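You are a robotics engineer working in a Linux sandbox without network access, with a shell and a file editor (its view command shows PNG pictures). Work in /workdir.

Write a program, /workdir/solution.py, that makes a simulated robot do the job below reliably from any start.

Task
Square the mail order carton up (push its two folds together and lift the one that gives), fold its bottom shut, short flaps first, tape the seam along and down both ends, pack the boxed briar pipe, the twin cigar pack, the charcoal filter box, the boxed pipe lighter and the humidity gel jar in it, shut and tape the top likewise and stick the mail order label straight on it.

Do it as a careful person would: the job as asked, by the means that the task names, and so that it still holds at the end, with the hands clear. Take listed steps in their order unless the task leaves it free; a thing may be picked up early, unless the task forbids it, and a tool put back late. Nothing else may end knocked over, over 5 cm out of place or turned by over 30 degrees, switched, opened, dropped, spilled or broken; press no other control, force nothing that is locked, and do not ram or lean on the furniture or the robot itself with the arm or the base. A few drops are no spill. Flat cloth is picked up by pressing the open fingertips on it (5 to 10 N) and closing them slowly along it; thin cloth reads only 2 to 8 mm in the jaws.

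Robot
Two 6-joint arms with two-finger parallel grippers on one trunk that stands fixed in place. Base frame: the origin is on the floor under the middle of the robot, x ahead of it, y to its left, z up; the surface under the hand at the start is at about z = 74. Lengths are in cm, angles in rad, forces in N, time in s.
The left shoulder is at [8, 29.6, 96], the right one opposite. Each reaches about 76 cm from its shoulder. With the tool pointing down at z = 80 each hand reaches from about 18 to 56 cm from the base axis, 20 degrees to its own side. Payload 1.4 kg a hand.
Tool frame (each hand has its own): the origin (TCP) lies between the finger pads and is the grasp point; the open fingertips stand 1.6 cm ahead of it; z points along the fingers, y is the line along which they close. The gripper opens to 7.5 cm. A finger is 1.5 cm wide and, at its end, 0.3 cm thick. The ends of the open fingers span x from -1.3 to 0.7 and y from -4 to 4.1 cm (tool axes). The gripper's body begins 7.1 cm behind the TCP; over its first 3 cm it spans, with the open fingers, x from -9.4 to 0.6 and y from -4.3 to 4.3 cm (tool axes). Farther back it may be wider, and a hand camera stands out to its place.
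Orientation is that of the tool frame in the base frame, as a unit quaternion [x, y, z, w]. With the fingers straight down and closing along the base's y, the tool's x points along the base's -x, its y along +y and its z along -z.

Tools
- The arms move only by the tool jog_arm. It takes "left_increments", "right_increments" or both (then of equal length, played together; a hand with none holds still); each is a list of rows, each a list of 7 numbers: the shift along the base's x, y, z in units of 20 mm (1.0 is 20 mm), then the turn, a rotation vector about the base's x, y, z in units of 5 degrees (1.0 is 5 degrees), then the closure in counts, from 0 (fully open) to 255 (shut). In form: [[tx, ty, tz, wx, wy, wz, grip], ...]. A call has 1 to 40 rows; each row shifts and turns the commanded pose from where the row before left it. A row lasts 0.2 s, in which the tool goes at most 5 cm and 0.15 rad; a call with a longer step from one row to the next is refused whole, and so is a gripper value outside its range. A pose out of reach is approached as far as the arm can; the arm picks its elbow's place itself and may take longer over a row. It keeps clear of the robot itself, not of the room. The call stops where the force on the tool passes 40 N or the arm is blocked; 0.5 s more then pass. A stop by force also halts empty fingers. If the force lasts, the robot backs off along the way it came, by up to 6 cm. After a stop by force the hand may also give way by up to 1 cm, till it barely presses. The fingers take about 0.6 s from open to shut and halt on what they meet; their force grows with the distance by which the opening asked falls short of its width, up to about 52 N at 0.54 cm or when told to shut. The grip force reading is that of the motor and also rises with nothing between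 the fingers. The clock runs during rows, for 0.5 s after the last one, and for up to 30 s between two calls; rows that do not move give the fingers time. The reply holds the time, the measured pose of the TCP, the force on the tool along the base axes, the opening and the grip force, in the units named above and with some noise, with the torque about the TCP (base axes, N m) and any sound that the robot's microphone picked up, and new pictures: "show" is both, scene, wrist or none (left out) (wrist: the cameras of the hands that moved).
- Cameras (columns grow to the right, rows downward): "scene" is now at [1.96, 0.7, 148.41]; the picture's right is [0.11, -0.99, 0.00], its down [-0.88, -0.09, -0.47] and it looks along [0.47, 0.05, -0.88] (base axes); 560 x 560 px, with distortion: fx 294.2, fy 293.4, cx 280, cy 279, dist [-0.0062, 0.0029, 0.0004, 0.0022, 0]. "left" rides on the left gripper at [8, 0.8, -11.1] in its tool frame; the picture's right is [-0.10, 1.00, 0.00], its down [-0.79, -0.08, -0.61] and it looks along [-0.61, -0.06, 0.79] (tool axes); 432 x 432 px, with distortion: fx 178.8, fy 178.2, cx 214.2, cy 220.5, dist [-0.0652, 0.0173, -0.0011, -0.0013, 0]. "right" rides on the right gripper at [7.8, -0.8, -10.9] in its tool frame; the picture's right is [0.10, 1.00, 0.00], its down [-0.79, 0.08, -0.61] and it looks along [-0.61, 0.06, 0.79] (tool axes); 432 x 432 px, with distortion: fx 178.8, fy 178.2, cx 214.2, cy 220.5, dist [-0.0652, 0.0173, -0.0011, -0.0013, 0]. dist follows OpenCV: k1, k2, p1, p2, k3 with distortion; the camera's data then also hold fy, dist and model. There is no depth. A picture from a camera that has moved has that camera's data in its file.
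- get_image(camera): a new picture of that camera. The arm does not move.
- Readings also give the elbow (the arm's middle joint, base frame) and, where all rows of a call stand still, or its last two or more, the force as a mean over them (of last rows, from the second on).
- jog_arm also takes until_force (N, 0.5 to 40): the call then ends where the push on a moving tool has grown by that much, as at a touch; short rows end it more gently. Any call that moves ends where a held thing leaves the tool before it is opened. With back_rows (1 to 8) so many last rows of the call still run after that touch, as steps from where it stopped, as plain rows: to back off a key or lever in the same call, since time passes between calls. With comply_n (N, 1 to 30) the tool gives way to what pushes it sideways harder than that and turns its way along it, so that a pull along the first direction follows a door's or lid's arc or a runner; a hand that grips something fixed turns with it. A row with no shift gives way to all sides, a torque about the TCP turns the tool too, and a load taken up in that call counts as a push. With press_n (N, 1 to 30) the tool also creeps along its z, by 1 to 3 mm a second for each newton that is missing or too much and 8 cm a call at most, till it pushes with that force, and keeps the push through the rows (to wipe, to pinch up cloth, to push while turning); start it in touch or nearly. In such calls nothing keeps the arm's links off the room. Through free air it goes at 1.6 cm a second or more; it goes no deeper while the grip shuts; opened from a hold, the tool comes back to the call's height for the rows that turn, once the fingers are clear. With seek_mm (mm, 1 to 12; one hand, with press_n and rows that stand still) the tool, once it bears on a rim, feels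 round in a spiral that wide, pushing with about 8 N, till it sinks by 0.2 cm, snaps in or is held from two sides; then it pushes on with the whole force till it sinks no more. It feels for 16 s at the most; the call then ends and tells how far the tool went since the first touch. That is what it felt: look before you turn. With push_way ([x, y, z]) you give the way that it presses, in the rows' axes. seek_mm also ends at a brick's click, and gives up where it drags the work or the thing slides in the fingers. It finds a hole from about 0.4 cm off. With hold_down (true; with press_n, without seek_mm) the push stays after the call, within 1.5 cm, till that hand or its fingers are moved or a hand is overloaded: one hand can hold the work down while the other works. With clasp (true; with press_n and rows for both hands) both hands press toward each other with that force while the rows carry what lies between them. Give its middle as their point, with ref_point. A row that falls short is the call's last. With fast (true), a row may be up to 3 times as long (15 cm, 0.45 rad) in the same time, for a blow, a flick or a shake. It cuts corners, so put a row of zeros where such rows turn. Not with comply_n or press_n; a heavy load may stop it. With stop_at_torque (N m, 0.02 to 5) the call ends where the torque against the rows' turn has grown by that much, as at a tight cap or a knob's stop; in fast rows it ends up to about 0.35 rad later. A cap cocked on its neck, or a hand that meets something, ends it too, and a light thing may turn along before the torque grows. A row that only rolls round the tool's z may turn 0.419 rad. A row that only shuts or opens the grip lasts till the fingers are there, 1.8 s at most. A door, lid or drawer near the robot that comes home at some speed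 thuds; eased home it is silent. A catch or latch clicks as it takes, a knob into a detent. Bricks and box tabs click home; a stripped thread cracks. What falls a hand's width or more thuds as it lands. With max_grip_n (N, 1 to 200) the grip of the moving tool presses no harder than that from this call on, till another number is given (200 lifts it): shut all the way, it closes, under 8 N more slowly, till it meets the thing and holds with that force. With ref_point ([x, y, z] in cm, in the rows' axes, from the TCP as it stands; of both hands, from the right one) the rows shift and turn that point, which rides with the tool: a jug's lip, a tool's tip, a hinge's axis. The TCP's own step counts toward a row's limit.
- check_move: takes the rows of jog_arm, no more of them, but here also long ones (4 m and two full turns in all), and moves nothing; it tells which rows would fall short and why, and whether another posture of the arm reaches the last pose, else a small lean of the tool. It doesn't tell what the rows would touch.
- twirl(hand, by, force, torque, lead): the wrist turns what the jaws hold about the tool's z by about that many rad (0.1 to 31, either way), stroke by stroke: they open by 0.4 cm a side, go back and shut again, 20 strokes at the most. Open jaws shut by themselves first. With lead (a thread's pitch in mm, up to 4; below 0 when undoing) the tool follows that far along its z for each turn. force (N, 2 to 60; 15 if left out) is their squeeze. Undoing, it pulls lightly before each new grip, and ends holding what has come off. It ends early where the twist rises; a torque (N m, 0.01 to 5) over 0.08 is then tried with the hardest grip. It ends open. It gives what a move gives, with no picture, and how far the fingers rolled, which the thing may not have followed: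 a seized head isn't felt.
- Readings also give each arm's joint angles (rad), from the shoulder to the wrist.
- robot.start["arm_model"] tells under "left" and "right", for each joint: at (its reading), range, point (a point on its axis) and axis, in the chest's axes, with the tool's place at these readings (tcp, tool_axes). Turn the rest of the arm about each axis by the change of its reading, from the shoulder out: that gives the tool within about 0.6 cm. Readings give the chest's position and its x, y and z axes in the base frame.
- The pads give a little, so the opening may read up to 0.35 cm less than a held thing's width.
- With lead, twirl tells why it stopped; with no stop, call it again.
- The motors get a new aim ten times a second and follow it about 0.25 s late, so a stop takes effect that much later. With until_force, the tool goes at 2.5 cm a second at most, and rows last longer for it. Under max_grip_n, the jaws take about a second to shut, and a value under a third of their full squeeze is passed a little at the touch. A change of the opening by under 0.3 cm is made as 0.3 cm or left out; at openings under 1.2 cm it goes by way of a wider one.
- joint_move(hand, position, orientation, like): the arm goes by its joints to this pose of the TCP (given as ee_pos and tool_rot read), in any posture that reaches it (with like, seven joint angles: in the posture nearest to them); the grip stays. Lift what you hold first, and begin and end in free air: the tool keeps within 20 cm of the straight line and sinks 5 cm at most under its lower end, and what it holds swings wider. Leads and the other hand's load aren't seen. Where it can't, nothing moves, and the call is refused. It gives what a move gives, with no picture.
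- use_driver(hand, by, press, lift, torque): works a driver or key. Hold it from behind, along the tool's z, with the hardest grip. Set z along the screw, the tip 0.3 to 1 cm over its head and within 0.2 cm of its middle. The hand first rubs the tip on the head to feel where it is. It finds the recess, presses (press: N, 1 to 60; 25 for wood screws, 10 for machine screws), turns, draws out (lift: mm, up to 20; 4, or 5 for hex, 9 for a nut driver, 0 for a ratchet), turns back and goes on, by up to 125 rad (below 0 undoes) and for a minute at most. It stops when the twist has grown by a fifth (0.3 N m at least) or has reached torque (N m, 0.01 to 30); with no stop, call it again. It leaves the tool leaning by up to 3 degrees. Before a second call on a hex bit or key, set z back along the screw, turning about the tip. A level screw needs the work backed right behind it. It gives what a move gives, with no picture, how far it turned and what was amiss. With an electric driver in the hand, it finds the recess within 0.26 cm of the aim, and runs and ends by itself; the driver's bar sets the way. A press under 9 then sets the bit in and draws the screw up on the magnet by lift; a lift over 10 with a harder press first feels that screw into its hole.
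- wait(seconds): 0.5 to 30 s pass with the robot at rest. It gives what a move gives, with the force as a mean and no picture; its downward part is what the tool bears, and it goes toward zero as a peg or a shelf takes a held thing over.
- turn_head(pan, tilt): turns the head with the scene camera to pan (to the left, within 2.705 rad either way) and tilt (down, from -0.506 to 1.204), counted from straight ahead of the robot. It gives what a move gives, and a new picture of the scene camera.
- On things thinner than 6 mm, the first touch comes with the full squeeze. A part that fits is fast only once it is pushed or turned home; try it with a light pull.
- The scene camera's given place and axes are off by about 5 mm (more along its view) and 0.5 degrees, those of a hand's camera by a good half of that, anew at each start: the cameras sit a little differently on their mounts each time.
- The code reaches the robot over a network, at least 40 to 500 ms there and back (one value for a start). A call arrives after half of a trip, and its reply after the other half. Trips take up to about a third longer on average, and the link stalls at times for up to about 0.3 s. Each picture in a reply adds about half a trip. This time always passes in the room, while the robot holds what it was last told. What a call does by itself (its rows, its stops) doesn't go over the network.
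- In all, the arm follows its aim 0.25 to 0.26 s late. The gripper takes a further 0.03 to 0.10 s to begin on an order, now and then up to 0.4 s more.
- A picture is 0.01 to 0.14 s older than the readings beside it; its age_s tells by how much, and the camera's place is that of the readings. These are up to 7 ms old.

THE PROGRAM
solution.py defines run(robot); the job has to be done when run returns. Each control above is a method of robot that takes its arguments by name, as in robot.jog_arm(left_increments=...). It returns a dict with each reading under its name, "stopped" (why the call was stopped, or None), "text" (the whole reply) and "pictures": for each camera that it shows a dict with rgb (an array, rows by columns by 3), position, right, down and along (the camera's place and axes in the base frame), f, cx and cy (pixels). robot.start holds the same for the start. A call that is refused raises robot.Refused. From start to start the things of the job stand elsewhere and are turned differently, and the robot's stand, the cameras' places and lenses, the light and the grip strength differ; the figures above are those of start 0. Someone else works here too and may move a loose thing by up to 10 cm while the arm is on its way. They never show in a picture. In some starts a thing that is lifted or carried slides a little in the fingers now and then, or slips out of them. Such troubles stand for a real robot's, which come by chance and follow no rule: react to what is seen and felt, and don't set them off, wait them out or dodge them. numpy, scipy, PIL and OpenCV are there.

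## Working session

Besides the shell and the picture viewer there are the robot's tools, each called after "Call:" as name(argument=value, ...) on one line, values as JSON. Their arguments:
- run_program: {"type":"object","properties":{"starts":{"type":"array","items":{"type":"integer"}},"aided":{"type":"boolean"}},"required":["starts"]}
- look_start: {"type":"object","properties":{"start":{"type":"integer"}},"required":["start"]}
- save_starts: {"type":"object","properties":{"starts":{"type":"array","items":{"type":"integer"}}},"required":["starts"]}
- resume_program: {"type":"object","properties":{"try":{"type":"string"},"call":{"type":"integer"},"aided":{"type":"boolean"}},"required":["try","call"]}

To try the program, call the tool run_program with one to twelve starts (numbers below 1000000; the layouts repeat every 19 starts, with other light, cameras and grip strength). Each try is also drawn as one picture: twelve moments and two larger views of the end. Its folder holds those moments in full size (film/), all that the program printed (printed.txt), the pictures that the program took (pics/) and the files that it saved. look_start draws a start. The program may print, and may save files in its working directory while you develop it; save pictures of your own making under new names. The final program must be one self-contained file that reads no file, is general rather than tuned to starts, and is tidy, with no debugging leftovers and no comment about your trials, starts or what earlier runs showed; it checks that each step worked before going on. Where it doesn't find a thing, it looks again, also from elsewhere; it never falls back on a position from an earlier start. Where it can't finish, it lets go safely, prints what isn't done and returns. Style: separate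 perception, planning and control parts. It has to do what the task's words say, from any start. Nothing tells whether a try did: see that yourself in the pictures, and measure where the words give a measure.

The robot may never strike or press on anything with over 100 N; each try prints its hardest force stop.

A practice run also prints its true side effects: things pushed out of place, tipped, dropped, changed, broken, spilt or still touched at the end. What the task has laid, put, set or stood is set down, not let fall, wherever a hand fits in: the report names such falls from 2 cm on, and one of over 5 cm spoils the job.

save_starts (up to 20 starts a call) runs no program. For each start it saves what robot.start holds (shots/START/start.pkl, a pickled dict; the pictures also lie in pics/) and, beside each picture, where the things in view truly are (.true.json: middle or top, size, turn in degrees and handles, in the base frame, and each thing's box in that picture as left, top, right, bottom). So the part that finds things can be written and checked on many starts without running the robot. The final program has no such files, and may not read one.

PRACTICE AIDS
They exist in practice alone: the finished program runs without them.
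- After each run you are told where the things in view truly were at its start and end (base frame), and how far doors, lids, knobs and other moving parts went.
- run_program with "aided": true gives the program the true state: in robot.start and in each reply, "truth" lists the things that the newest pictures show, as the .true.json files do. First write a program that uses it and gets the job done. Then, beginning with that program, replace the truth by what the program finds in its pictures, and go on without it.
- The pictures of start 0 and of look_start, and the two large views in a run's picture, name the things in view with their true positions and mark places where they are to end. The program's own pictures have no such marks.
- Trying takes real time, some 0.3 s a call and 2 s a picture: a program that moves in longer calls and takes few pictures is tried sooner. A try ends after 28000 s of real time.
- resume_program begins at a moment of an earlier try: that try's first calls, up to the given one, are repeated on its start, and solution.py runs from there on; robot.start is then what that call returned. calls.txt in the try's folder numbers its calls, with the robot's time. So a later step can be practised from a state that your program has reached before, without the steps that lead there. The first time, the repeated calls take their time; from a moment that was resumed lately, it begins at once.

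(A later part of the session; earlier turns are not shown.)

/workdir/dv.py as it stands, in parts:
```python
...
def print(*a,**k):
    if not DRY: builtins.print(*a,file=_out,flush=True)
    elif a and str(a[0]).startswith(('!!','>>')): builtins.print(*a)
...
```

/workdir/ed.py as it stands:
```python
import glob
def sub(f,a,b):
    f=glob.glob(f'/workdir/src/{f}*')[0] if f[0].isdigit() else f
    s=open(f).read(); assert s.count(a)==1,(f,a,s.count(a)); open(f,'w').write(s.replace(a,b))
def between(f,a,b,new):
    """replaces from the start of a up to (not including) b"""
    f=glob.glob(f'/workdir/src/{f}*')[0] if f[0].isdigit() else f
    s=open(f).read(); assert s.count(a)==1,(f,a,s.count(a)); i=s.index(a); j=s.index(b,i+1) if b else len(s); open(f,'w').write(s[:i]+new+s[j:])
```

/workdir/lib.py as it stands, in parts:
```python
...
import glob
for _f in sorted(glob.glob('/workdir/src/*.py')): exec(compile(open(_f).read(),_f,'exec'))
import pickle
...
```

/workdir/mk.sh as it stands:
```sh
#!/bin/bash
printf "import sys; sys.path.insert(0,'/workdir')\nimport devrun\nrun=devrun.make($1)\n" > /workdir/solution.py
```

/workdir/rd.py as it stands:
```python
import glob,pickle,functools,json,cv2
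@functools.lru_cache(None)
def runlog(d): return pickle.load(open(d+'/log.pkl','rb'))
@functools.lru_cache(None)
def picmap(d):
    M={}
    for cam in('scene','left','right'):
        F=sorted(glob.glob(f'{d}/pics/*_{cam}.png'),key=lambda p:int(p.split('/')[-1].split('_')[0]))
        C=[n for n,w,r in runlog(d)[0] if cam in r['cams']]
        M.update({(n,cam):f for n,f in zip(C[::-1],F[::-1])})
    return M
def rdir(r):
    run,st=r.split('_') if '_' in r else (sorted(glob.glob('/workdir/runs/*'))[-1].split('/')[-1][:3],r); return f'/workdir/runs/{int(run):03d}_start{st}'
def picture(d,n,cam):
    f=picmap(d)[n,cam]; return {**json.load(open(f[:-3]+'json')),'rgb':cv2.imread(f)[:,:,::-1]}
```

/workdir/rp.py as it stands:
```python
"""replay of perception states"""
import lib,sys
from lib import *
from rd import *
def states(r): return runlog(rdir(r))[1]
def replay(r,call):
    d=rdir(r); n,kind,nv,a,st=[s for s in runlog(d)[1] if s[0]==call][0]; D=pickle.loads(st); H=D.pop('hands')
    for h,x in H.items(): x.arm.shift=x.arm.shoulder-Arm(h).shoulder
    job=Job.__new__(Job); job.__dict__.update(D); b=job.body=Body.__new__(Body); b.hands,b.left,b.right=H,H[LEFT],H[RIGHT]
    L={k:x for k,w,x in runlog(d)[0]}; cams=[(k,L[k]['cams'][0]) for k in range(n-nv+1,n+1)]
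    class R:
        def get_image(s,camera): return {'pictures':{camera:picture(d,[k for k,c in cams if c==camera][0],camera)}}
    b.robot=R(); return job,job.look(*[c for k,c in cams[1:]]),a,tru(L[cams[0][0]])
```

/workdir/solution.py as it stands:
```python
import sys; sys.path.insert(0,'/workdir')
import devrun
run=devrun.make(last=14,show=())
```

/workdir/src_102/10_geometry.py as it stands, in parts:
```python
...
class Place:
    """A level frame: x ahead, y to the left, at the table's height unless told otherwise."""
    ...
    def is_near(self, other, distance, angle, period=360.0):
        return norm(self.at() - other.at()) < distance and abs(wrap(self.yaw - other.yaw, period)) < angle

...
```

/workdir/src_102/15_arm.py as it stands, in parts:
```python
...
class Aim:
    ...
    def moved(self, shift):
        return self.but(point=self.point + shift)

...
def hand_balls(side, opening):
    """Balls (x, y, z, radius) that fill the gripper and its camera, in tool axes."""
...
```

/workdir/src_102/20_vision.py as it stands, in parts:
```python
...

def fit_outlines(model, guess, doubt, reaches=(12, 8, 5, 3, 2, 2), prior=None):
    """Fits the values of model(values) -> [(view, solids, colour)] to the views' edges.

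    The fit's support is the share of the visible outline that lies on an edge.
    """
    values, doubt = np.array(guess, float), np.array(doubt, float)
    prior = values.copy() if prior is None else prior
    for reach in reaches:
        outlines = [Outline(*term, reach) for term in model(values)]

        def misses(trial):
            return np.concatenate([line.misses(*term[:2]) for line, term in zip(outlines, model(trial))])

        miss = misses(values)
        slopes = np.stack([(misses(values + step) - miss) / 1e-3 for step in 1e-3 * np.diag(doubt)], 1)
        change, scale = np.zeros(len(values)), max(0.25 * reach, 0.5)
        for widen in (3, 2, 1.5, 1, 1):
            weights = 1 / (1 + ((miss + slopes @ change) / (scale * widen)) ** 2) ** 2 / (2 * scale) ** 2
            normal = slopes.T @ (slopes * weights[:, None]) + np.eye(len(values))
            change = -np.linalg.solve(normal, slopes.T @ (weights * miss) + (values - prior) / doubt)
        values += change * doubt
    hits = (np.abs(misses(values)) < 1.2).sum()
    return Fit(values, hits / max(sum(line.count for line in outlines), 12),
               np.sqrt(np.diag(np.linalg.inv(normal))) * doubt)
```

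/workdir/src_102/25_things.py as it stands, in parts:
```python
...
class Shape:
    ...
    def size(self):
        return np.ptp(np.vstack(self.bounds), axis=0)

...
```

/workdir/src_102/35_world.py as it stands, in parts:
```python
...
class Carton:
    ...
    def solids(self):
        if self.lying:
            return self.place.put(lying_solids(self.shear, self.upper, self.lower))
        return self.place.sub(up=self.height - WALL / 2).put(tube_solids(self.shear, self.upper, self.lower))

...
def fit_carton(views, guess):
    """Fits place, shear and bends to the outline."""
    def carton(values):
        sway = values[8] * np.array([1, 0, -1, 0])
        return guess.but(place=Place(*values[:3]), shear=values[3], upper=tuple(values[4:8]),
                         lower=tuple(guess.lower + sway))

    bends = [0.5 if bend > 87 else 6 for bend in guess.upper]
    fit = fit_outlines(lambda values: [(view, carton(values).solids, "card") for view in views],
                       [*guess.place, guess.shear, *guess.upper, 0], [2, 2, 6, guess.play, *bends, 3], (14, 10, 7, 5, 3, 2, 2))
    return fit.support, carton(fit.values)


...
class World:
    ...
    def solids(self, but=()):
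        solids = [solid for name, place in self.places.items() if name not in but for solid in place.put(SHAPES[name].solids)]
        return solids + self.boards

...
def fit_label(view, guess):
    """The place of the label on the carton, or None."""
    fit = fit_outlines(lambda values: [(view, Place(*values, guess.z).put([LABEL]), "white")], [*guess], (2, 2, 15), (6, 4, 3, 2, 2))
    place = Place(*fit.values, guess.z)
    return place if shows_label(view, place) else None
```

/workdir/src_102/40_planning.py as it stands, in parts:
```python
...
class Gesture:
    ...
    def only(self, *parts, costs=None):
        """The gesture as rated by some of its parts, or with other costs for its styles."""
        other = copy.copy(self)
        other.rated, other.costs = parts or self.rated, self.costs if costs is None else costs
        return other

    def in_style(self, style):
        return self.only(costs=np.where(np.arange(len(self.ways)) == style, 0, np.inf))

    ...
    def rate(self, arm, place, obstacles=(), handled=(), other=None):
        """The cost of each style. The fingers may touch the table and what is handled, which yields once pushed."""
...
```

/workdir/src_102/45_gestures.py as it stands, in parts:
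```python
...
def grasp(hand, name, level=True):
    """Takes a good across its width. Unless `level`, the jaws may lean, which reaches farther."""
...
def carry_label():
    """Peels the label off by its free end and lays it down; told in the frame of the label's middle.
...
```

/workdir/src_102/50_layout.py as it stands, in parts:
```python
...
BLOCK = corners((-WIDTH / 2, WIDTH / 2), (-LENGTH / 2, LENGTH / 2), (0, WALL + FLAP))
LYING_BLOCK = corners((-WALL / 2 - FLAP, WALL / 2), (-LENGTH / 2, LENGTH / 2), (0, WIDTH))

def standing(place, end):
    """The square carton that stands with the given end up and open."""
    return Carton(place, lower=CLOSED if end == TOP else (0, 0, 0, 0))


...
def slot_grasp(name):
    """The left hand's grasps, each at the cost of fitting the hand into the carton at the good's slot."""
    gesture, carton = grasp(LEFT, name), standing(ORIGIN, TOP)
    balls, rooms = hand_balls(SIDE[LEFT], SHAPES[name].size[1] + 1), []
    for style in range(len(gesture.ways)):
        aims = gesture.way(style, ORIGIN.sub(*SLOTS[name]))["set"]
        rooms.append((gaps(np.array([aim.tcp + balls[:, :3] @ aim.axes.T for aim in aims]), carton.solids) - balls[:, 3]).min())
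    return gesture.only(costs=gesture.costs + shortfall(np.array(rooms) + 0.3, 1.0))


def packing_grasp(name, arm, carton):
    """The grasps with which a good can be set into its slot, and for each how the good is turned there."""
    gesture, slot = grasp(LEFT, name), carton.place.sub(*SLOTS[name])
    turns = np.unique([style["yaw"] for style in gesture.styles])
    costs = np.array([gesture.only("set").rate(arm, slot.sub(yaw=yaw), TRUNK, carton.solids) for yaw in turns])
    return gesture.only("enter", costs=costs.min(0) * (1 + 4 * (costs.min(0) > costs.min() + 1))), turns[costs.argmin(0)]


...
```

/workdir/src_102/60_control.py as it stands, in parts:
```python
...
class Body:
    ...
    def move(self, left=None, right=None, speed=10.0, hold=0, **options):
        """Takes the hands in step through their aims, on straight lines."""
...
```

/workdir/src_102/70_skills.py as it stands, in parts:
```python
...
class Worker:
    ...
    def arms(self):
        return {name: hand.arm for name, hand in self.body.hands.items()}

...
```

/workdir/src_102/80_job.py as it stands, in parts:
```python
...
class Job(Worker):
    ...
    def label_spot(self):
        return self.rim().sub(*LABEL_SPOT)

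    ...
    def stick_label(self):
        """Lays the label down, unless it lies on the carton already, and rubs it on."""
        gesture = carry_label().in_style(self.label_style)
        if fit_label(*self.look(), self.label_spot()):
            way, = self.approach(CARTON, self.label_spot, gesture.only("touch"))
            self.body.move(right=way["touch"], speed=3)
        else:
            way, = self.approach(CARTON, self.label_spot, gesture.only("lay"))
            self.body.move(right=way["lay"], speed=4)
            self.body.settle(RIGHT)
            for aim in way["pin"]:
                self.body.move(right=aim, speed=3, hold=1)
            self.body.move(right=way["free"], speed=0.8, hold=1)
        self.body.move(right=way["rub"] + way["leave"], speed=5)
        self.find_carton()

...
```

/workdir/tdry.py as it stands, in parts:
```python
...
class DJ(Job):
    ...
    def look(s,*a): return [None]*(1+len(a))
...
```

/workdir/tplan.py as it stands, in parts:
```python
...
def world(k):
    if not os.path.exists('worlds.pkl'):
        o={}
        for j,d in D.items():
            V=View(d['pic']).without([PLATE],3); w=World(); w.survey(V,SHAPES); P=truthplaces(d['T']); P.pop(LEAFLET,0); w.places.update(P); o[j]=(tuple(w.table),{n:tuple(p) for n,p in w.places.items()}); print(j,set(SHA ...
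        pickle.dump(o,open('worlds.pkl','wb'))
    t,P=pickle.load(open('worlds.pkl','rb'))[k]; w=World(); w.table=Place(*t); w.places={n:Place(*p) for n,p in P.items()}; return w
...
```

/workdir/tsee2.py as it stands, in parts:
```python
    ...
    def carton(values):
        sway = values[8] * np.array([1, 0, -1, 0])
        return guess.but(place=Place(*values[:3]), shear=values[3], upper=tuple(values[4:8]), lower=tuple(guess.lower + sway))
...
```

```bash
cd /workdir; export OMP_NUM_THREADS=1; cat > e.py <<'E'
from ed import *
sub('50','''LYING_BLOCK = ''','''# All that lies beside the open carton is barred to a hand that reaches in.
BESIDE_BLOCK = [BLOCK + side * step for side in (1, -1) for step in (WIDTH * X, LENGTH * Y)]
LYING_BLOCK = ''')
sub('50','''    gesture, carton = grasp(LEFT, name), standing(ORIGIN, TOP)
    balls, rooms = hand_balls(SIDE[LEFT], SHAPES[name].size[1] + 1), []
''','''    gesture, balls, rooms = grasp(LEFT, name), hand_balls(SIDE[LEFT], SHAPES[name].size[1] + 1), []
''')
sub('50','for aim in aims]), carton.solids) - balls','for aim in aims]), BESIDE_BLOCK) - balls')
sub('50','''    costs = np.array([gesture.only("set").rate(arm, slot.sub(yaw=yaw), TRUNK, carton.solids) for yaw in turns])''',
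'''    walls = carton.solids + carton.place.put(BESIDE_BLOCK)
    costs = np.array([gesture.only("set").rate(arm, slot.sub(yaw=yaw), TRUNK, walls) for yaw in turns])''')
sub('20','reaches=(12, 8, 5, 3, 2, 2), prior=None):','reaches=(12, 8, 5, 3, 2, 2), prior=None, least=12):')
sub('20','''share of the visible outline that lies on an edge.
''','''share of the visible outline that lies on an edge. The outline counts as `least` points at least.
''')
sub('20','for line in outlines), 12),','for line in outlines), least),')
sub('35','(14, 10, 7, 5, 3, 2, 2))','(14, 10, 7, 5, 3, 2, 2), least=85)')
sub('80','''        gesture = carry_label().in_style(self.label_style)
        if fit_label(*self.look(), self.label_spot()):''','''        gesture, spot = carry_label().in_style(self.label_style), self.label_spot()
        if fit_label(*self.look(), spot):''')
sub('80','''            self.body.move(right=way["lay"], speed=4)
''','''            way = way.at(spot) if way.place.is_near(spot, 1.5, 6) else way
            self.body.move(right=way["lay"], speed=4)
''')
sub('80','''        """Lays the label down, unless it lies on the carton already, and rubs it on."""''','''        """Lays the label down, unless it lies on the carton already, and rubs it on.

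        The arm then hides most of the carton, so the look before counts unless the carton has been moved.
        """''')
E
python3 e.py; cat > t.py <<'E'
from rp import *
np.set_printoptions(linewidth=200,precision=1,suppress=True)
print(np.round(standing(ORIGIN,TOP).solids[0],2).T)
for r,c in (('102_264',387),('102_276',511)):
    job,views,a,T=replay(r,c)
    g=grasp(LEFT,JAR); carton=job.world.carton; arm=job.arms[LEFT]; print(carton.place,np.round(carton.upper),carton.shear)
    for S in ((3.3,0.3,90,3.3),):
        slot=carton.place.sub(*S)
        costs=g.only("set").rate(arm, slot, TRUNK, carton.solids+carton.place.put(BESIDE_BLOCK)).reshape(9,12)
        c0=g.only("set").rate(arm, slot, TRUNK).reshape(9,12)
        print(S); print(np.c_[[0, 10, -10, 20, -20, 30, -30, 42, -42],costs.clip(0,9.9),np.zeros(9),c0.clip(0,9.9)])
for n in SLOTS:
    g=slot_grasp(n); print(n,[(float(round(g.costs[k],2)),*g.styles[k].values()) for k in np.argsort(g.costs)[:8]])
E
python3 t.py; cat tdry.py; cat dry_new.txt | cut -c1-200
```

```text
[[ -8.5  -8.5  -8.8  -8.8  -8.5  -8.5  -8.8  -8.8]
 [ 12.5  12.5  12.5  12.5 -12.5 -12.5 -12.5 -12.5]
 [  0.2  10.3   0.2  10.3   0.2  10.3   0.2  10.3]]
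Place(x=np.float64(33.448887278770336), y=np.float64(-2.543628034417493), yaw=np.float64(-15.082380825608013), z=74.0) [-2.  0. -2. -1.] 91.763087456801
(3.3, 0.3, 90, 3.3)
[[  0.    1.1   9.9   9.9   9.9   6.    5.    7.4   9.9   9.9   9.9   9.9   9.9   0.    0.8   9.9   9.9   9.7   0.9   2.5   7.1   9.4   9.9   9.2   6.7   2.1]
 [ 10.    0.8   9.5   9.9   9.9   2.7   3.5   9.9   9.9   9.9   9.9   9.9   9.9   0.    0.2   9.5   9.9   8.8   0.1   2.9   9.9   9.9   9.9   9.9   9.9   2. ]
 [-10.    4.3   9.9   9.9   9.9   9.9   7.5   1.8   6.7   9.9   6.8   9.9   8.4   0.    4.    9.9   9.9   9.9   3.8   2.4   1.4   0.8   0.7   0.9   1.5   2.6]
 [ 20.    2.4   9.4   9.9   9.9   0.9   8.8   9.9   9.9   9.9   9.9   9.9   9.9   0.    0.1   9.    9.9   8.3   0.1   3.6   9.9   9.9   9.9   9.9   9.9   2.1]
 [-20.    9.9   9.9   9.9   9.9   9.9   9.9   3.1   3.9   5.4   4.    5.4   7.2   0.    9.9   9.9   9.9   9.9   9.9   2.6   0.1   0.1   0.1   0.1   0.2   3.4]
 [ 30.    8.5   9.9   9.9   9.9   4.6   9.9   9.9   9.9   9.9   9.9   9.9   9.9   0.    0.2   9.1   9.9   8.2   0.1   4.9   9.9   9.9   9.9   9.9   9.9   2.4]
 [-30.    9.9   9.9   9.9   9.9   9.9   9.4   6.9   3.2   2.4   8.3   4.1   6.9   0.    9.9   9.9   9.9   9.9   9.9   3.    0.1   0.1   0.1   0.1   0.1   4.8]
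 [ 42.    9.9   9.9   9.9   9.9   9.9   9.9   9.9   9.9   9.9   9.9   9.9   9.9   0.    0.2   9.9   9.9   9.    0.2   8.8   9.9   9.9   9.9   9.9   9.9   3.3]
 [-42.    9.9   9.9   9.9   9.9   9.9   8.    9.9   5.8   4.7   9.9   7.    9.9   0.    9.9   9.9   9.9   9.9   9.9   4.3   0.2   0.2   0.2   0.2   0.2   9.4]]
Place(x=np.float64(45.9917071460277), y=np.float64(3.7918744827029394), yaw=np.float64(-0.2763902991407608), z=74.0) [ 1.  1.  2. -1.] 91.03604932730676
(3.3, 0.3, 90, 3.3)
[[  0.    8.1   9.9   9.9   9.9   9.9   9.9   9.9   9.9   9.9   9.9   9.9   9.9   0.    7.6   9.9   9.9   7.8   7.7   9.9   9.9   9.9   9.9   9.9   9.9   9.9]
 [ 10.    2.3   9.9   9.9   9.    4.6   9.9   9.9   9.9   9.9   9.9   9.9   9.9   0.    1.7   9.9   9.9   6.7   2.1   9.9   9.9   9.9   9.9   9.9   9.9   9.9]
 [-10.    9.9   9.9   9.9   9.9   9.9   9.9   9.9   9.9   9.9   9.9   9.9   9.9   0.    9.9   9.9   9.9   9.9   9.9   9.9   9.4   8.7   8.7   8.7   9.4   9.9]
 [ 20.    2.7   9.9   9.9   8.7   1.    9.9   9.9   9.9   9.9   9.9   9.9   9.9   0.    0.6   9.9   9.9   6.4   0.1   9.9   9.9   9.9   9.9   9.9   9.9   9.9]
 [-20.    9.9   9.9   9.9   9.9   9.9   9.9   8.    6.7   5.8   6.8   9.9   9.9   0.    9.9   9.9   9.9   9.9   9.9   9.9   5.    2.9   0.6   2.9   5.1   9.9]
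 [ 30.    8.9   9.9   9.9   9.9   4.9   9.9   9.9   9.9   9.9   9.9   9.9   9.9   0.    0.5   9.9   9.9   6.5   0.1   9.9   9.9   9.9   9.9   9.9   9.9   9.9]
 [-30.    9.9   9.9   9.9   9.9   9.9   9.9   7.4   3.2   2.6   8.3   4.8   9.9   0.    9.9   9.9   9.9   9.9   9.9   9.9   0.6   0.1   0.1   0.1   0.9   9.9]
 [ 42.    9.9   9.9   9.9   9.9   9.9   9.9   9.9   9.9   9.9   9.9   9.9   9.9   0.    0.5   9.9   9.9   7.4   0.2   9.9   9.9   9.9   9.9   9.9   9.9   9.9]
 [-42.    9.9   9.9   9.9   9.9   9.9   9.9   9.9   5.8   4.7   9.9   7.    9.9   0.    9.9   9.9   9.9   9.9   9.9   9.9   0.2   0.2   0.2   0.2   0.2   9.9]]
pipe box [(0.09, 10, 0, 0, 0), (0.12, 0, 2, 0, 180), (0.14, 20, 0, 0, 0), (0.14, -20, 0, 0, 180), (0.15, -10, 0, 0, 180), (0.17, 10, 2, 0, 0), (0.17, 0, 2, 0, 0), (0.17, -10, 2, 0, 180)]
cigar pack [(0.21, 10, 0, 0, 0), (0.21, -10, 0, 0, 180), (0.24, 0, 2, 0, 180), (0.24, 0, 2, 0, 0), (0.26, 20, 0, 0, 0), (0.26, -20, 0, 0, 180), (0.29, 10, 2, 0, 0), (0.29, -10, 2, 0, 180)]
filter box [(0.3, 20, 0, 0, 0), (0.35, -30, 0, 0, 180), (0.35, 30, 0, 0, 0), (0.38, -20, 2, 0, 180), (0.38, 20, 2, 0, 0), (0.41, -42, 0, 0, 180), (0.41, 42, 0, 0, 0), (0.43, -30, 2, 0, 180)]
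lighter box [(0.0, 0, 0, 0, 180), (0.05, 10, 0, 0, 0), (0.05, -10, 0, 0, 180), (0.09, 0, 0, 0, 0), (0.1, 20, 0, 0, 0), (0.12, -20, 0, 0, 180), (1.45, 10, 0, 0, 180), (2.6, -30, 0, 0, 180)]
gel jar [(0.05, 10, 0, 0, 30), (0.12, 20, 0, 0, 150), (0.42, 0, 0, 0, 180), (0.42, 0, 0, 0, 0), (0.47, -10, 0, 0, 0), (0.47, 10, 0, 0, 180), (0.47, 10, 0, 0, 0), (0.52, -10, 0, 0, 180)]
"""offline dry run: perfect robot, no perception"""
import os,lib,sys,time,traceback
from tplan import *
from multiprocessing import Pool
lib.expect=lambda c,t:None
lib.HOPELESS=1e9; lib.fit_label=lib.shows_tape=lib.shows_label=lib.shows_inside=lambda *a:None
class FB(Body):
    def __init__(s):
        r={}
        for h in SIDE:
            q=HOME[h]; p,R,_,_=Arm(h).chain(q); r.update({h+'_joint angles':np.insert(q,2,0),h+'_grip_width':7.5,h+'_ee_pos':p,h+'_tool_rot':Rotation.from_matrix(R).as_quat()})
        super().__init__(type('R',(),{'start':r})); s.n=0; s.o=[]
    def play(s,steps,**k):
        s.n+=len(steps); miss=0; gap=99; og=99; obs=s.job.world.obstacles(but=(FLAT,GUN,*GOODS))
        for st in steps:
            for h,(q,a) in st.items():
                H=s.hands[h]; H.wanted=H.readings=q; H.aim=a; H.width=a.opening; miss=max(miss,norm(H.miss))
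            a,b=s.left.balls(),s.right.balls(); g=ball_gaps(a[0],b)-a[1]; who=g.argmin() if g.min()<gap else who; gap=min(gap,g.min()); og=min(og,*((gaps(c,obs)-r).min() for c,r in(a,b)))
        w=where()
        if miss>.3: s.o.append(f'{w}:miss{miss:.1f}')
        if gap<.3: s.o.append(f'{w}:arms{gap:.1f}#{who}')
        if og<.3 and 'peel' not in w: s.o.append(f'{w}:obs{og:.1f}')
def where():
    f=[f for f in traceback.extract_stack() if '80_job' in f.filename][-1]; return f'{f.name[:9]}{f.lineno}'
class DJ(Job):
    def __init__(s,k): s.body=FB(); s.body.job=s; s.world=world(k); s.world.confirm=lambda *a:True; s.layout=s.gun_rest=s.label_style=None; s.chosen,s.doubts={},collections.Counter(); s.used=set(); s.carried,s.pinched,s.guesses={},{},[]
    def look(s,*a): return [None]*(1+len(a))
    def slide(s,p): s.body.o.append("slide(%.0f,%.0f,%.0f)"%tuple(p)); Job.slide(s,p)
    def stick_label(s): s.body.o.append(str(list(carry_label().styles[s.label_style].values()))); Job.stick_label(s)
    def fold_left_flap(s,e): e==TOP and s.lies_inside(JAR); Job.fold_left_flap(s,e)
    def find(s,*a): pass
    def sight(s,*a): pass
    def see_roll(s): return 0
    def finger_span(s): return 0
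    def get_ready(s): pass
    def see_carton(s,*a,**k): return True
    def draw_nearer(s,n):
        g,fr=s.layout.plan_rake(n); Job.draw_nearer(s,n); s.world.places[n]=Place(*fr.at(-5)[:2],s.world.places[n].yaw); s.body.o.append('rake')
    def mount_edge(s,w): s.body.move(right=w['first edge']+w['landing'])
    def is_tape_cut(s): return True
    def tape(s,end): s.end=end; Job.tape(s,end)
    def hold_shut(s):
        s.note(place=s.world.carton.place.sub(yaw=-2)); p=Job.hold_shut(s); s.note(place=s.layout.taping[s.end]); return p
    def shift(s,n,g,p): s.body.o.append(n[0]+g.hand[0].upper()); Job.shift(s,n,g,p)
    def choose(s,g,p,t=CARTON):
        c=s.rate(g,p,t)
        if c.min()>LIM: s.body.o.append(f'{where()}{g.hand[0]}={c.min():.1f}')
        return c.argmin()
    def go(s,n,goal,opening=None):
        try: Job.go(s,n,goal,opening)
        except Trouble: s.body.o.append(f'{where()}:NOROUTE{n[0]}'); s.body.swing({n:[goal]},opening)
LIM=float(sys.argv[2]) if len(sys.argv)>2 else 1.2
def one(k):
    j=DJ(k); t=time.time()
    quick=len(sys.argv)>3
    for i,F in enumerate(j.steps().values()):
        if os.environ.get('PACK') and i>10: break
        if quick and i==1: j.lay_out(); [j.world.places.pop(n) for n in GOODS]
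        elif not(quick and 6<=i<=10): [f() for f in F]
    print(k,f'{time.time()-t:.0f}s',*('(%.0f,%.0f,%.0f)'%tuple(p) for L in[j.layout] for p in(L.opening,L.setting[BOTTOM],L.folding[BOTTOM],L.taping[BOTTOM],L.lying,L.setting[TOP],L.folding[TOP],L.taping[TOP])),' '.join(j.body.o),flush=True)
if __name__=='__main__':
    with Pool(2) as P: P.map(one,eval(sys.argv[1]),1)
  
0 (34,0,20) fL lL pL tR 
real  
sys  
user  
1 (34,0,15) gL fL cL pL 
2 (42,10,5) gL cL fL pL tR pack399l=1.3 
3 (34,10,5) fL cL pL tR 
4 (34,2,0) gL lL cL pL fL 
5 (40,10,5) gL fL cL pL tR pack399l=1.2 
6 (40,4,-5) lL fL rake rake pL rake cR stage74r=1.5 cL tR pack399l=1.5 
7 (34,12,5) gL fL cL pL lL tR pack399l=1.1 
8 (40,8,0) gL rake pL fR fL tR pack399l=1.4 
9 (34,10,0) cL fL tR pack399l=1.2 
10 (46,2,0) cL lR lL stage80l=1.2 pR pL cL tR pack399l=2.5 lL pack399l=1.1 
11 (34,12,5) gL pL fL tR pack399l=1.1 
12 (34,0,20) fL cL pL lL lL 
13 (34,8,0) fL pL pack399l=1.4 
14 (40,2,-5) lL fL tR pack399l=1.4 
15 (46,6,5) fL cL lL pL stage80l=1.1 tR pack399l=1.6 lL pack399l=1.1 
16 (38,4,-5) gL cL pL stage80l=4.8 fL pack399l=1.4 
17 (34,-4,25) lL gL fL cL pR pL fL pack399l=1.1 
18 (34,10,0) lL gL pL tR pack399l=1.2 
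```

```bash
cd /workdir; export OMP_NUM_THREADS=1; cat dry_old.txt | cut -c1-120; cat > t.py <<'E'
import lib
from lib import *
np.set_printoptions(linewidth=200,precision=1,suppress=True)
arm=Arm(LEFT)
P=[(34,10,0),(40,4,-5),(46,2,0),(34,0,20),(34,-2,-15),(42,10,5)]
ys=(-8.2,-7.2,-6,-4,-2,-1,0,1)
print(ys)
for name in (JAR,FILTERS,LIGHTER):
  for x,z in ((3.3,3.3),(-2.9,4.5)):
    print(name,x)
    M=[]
    for p in P:
        row=[]
        for y in ys:
            lib.SLOTS[name]=(x,y,90,z)
            if y==ys[0]: grasp.cache_clear()
            row.append(packing_grasp(name,arm,standing(Place(*p),TOP))[0].costs.min())
        M.append(row)
    print(np.array(M).mean(0),np.array(M).max(0))
E
python3 t.py
```

```text
  
0 (34,0,20) fL lL pL tR 
real  
sys  
user  
1 (34,0,15) gL fL cL pL 
2 (42,10,5) gL cL fL pL tR pack399l=1.2 
3 (34,2,10) fL cL pL tR 
4 (34,2,0) gL lL cL pL fL 
5 (40,10,5) gL fL cL pL tR pack399l=1.2 
6 (40,4,-5) lL fL rake rake pL rake cR stage74r=1.5 cL fL tR pack399l=1.4 
7 (36,4,10) gL fL cL pL lL tR 
8 (40,8,0) gL rake pL fR fL tR pack399l=1.3 
9 (34,2,15) cL fL tR 
10 (46,4,0) cL lR lL stage80l=1.2 pR pL cL tR pack399l=2.1 pack399l=2.5 pack401l=1.0 lL 
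11 (34,2,10) pL fL tR 
12 (34,0,20) fL cL pL lL 
13 (34,2,5) pL 
14 (40,2,-5) lL fL tR pack399l=1.3 
15 (46,6,5) fL cL lL pL stage80l=1.1 tR pack399l=1.5 pack399l=2.4 lL 
16 (38,4,-5) gL cL pL stage80l=4.8 fL pack399l=1.4 fL 
17 (34,0,-5) lL gL fL cL pR pL 
18 (36,4,10) lL gL pL fL tR 
(-8.2, -7.2, -6, -4, -2, -1, 0, 1)
gel jar 3.3
[0.6 0.5 0.5 0.5 0.5 0.9 0.7 0.8] [0.8 0.8 0.8 0.7 1.1 2.1 1.3 1.2]
gel jar -2.9
[0.3 0.3 0.2 0.2 0.2 0.3 0.3 0.5] [0.3 0.3 0.3 0.2 0.3 1.  1.  0.9]
filter box 3.3
[0.5 0.4 0.4 0.4 0.4 0.6 0.6 0.9] [0.8 0.7 0.7 0.7 0.8 1.9 2.  2.2]
filter box -2.9
[0.2 0.2 0.2 0.1 0.1 0.1 0.2 0.3] [0.2 0.2 0.2 0.2 0.3 0.4 0.3 0.9]
lighter box 3.3
[0.8 0.4 0.3 0.3 0.7 1.  0.9 1.2] [2.9 0.8 0.6 0.7 3.1 3.1 2.7 2.2]
lighter box -2.9
[0.2 0.2 0.2 0.1 0.1 0.2 0.3 0.3] [0.2 0.2 0.2 0.2 0.3 0.9 1.  0.9]
```

```bash
cd /workdir; export OMP_NUM_THREADS=1; cat > e.py <<'E'
from ed import *
between('45','SLOTS = ','LABEL_SPOT','''SLOTS = {PIPE: (-2.9, -4.2, 90, 0.7), CIGARS: (3.3, -4.0, 90, 0.7), FILTERS: (3.2, -4.5, 90, 3.3),
         LIGHTER: (-2.9, -8.1, 90, 4.5), JAR: (-2.9, -1.5, 90, 4.5)}
''')
E
python3 e.py; time PACK=1 python3 tdry.py 'range(19)' 1.0 | sort -n | cut -d' ' -f1,8,11- > dry_new.txt; cat dry_new.txt
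```

```text
0 (36,0,15) fL lL pL tR
1 (34,-2,5) gL fL cL pL
2 (42,10,5) gL cL fL pL move_open206r=1.9 tR hold_shut293l=1.6 pack399l=1.3
3 (34,-2,10) fL cL pL tR
4 (36,0,5) gL lL cL pL fL
5 (40,0,5) gL fL cL pL tR
6 (40,0,0) lL fL rake rake pL draw_near86r=4.4 rake cR stage74r=1.5 cL lL tR pack399l=1.2
7 (36,-4,5) gL fL cL pL tR
8 (40,0,5) gL rake pL fR fL tR
9 (34,-2,15) cL fL tR
10 (46,2,0) cL lR lL stage80l=1.2 pR pL cL move_open206r=4.9 push_flap191l=1.5 tR pack399l=2.5 lL gL
11 (36,2,10) pL fL tR
12 (34,-2,15) fL cL pL lL
13 (34,0,5) lL pL
14 (42,2,5) lL fL tR
15 (44,0,0) fL cL lL pL move_open206r=1.9 push_flap191l=1.5 tR pack399l=2.0 gL
16 (40,0,10) gL cL pL stage80l=1.8 fL
17 (34,-6,0) lL gL fL cL pR pL stage80l=1.3 fL gL pL stage80l=1.0 start_tap312:obs0.2 roll_tape307:obs-1.2 roll_tape307:obs-0.6
18 (36,2,10) lL gL pL tR
real	6m36.757s
user	12m41.329s
sys	0m14.024s
```

```bash
cd /workdir; export OMP_NUM_THREADS=1; cat lib.py; sed -i "s#'/workdir/src/\*.py'#'/workdir/'+__import__('os').environ.get('SRC','src')+'/*.py'#" lib.py; SRC=src_101b PACK=1 python3 tdry.py '[2,6,10,17]' 1.0 | sort -n | cut -d' ' -f1,8,11-; cat lib.py
```

```text
"""dev: loads src parts into one namespace"""
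import glob
for _f in sorted(glob.glob('/workdir/src/*.py')): exec(compile(open(_f).read(),_f,'exec'))
import pickle
from mont import grid,label as caption
np.set_printoptions(precision=2,suppress=True,linewidth=190)
NAMES={'pipe box':'boxed briar pipe','cigar pack':'twin cigar pack','filter box':'charcoal filter box','lighter box':'boxed pipe lighter','gel jar':'humidity gel jar'}
def show_fit(view,terms,sc=2,crop=None,reach=2):
    im=cv2.resize(np.clip(view.rgb*190,0,255).astype(np.uint8),None,fx=sc,fy=sc,interpolation=cv2.INTER_CUBIC)
    for so,col in terms:
        o=Outline(view,so,col,reach); t=o.targets; o.first,o.second,o.part=o.trace(view,so)
        for P,c in((o.pixels(view,so),(255,0,255)),(t,(0,255,0))):
            for u,v in P: cv2.circle(im,(int(((u+.5)*sc-.5)*8),int(((v+.5)*sc-.5)*8)),6,c,-1,cv2.LINE_AA,3)
    return im if crop is None else im[int(crop[1]*sc):int(crop[3]*sc),int(crop[0]*sc):int(crop[2]*sc)]

def good_solids(n): return SHAPES[n].solids
def jq(d,h): return np.array(d[h+'_joint angles'])[[0,1,3,4,5,6]]
def tru(d): return {t['name'].replace('mail order ','').replace('carton ',''):t for t in d.get('truth',[])}
def placed(solids,x,y,yaw): return Place(x,y,yaw).put(solids)
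2 (42,10,5) gL cL fL pL move_open206r=1.9 tR hold_shut293l=1.6 pack399l=1.2
6 (40,4,-5) lL fL rake rake pL draw_near86r=4.4 rake cR stage74r=1.5 cL fL tR pack399l=1.4
10 (46,4,0) cL lR lL stage80l=1.2 pR pL cL move_open206r=4.9 push_flap191l=1.5 tR pack399l=2.1 pack399l=2.5 pack401l=1.0 lL
17 (34,0,-5) lL gL fL cL pR pL start_tap312:obs0.2 roll_tape307:obs-1.2 roll_tape307:obs-0.6
"""dev: loads src parts into one namespace"""
import glob
for _f in sorted(glob.glob('/workdir/'+__import__('os').environ.get('SRC','src')+'/*.py')): exec(compile(open(_f).read(),_f,'exec'))
import pickle
from mont import grid,label as caption
np.set_printoptions(precision=2,suppress=True,linewidth=190)
NAMES={'pipe box':'boxed briar pipe','cigar pack':'twin cigar pack','filter box':'charcoal filter box','lighter box':'boxed pipe lighter','gel jar':'humidity gel jar'}
def show_fit(view,terms,sc=2,crop=None,reach=2):
    im=cv2.resize(np.clip(view.rgb*190,0,255).astype(np.uint8),None,fx=sc,fy=sc,interpolation=cv2.INTER_CUBIC)
    for so,col in terms:
        o=Outline(view,so,col,reach); t=o.targets; o.first,o.second,o.part=o.trace(view,so)
        for P,c in((o.pixels(view,so),(255,0,255)),(t,(0,255,0))):
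            for u,v in P: cv2.circle(im,(int(((u+.5)*sc-.5)*8),int(((v+.5)*sc-.5)*8)),6,c,-1,cv2.LINE_AA,3)
    return im if crop is None else im[int(crop[1]*sc):int(crop[3]*sc),int(crop[0]*sc):int(crop[2]*sc)]

def good_solids(n): return SHAPES[n].solids
def jq(d,h): return np.array(d[h+'_joint angles'])[[0,1,3,4,5,6]]
def tru(d): return {t['name'].replace('mail order ','').replace('carton ',''):t for t in d.get('truth',[])}
def placed(solids,x,y,yaw): return Place(x,y,yaw).put(solids)
```

```bash
cd /workdir; ./mk.sh "last=14,show=()"; rm -rf src_103; cp -r src src_103
```

```text
(no output)
```

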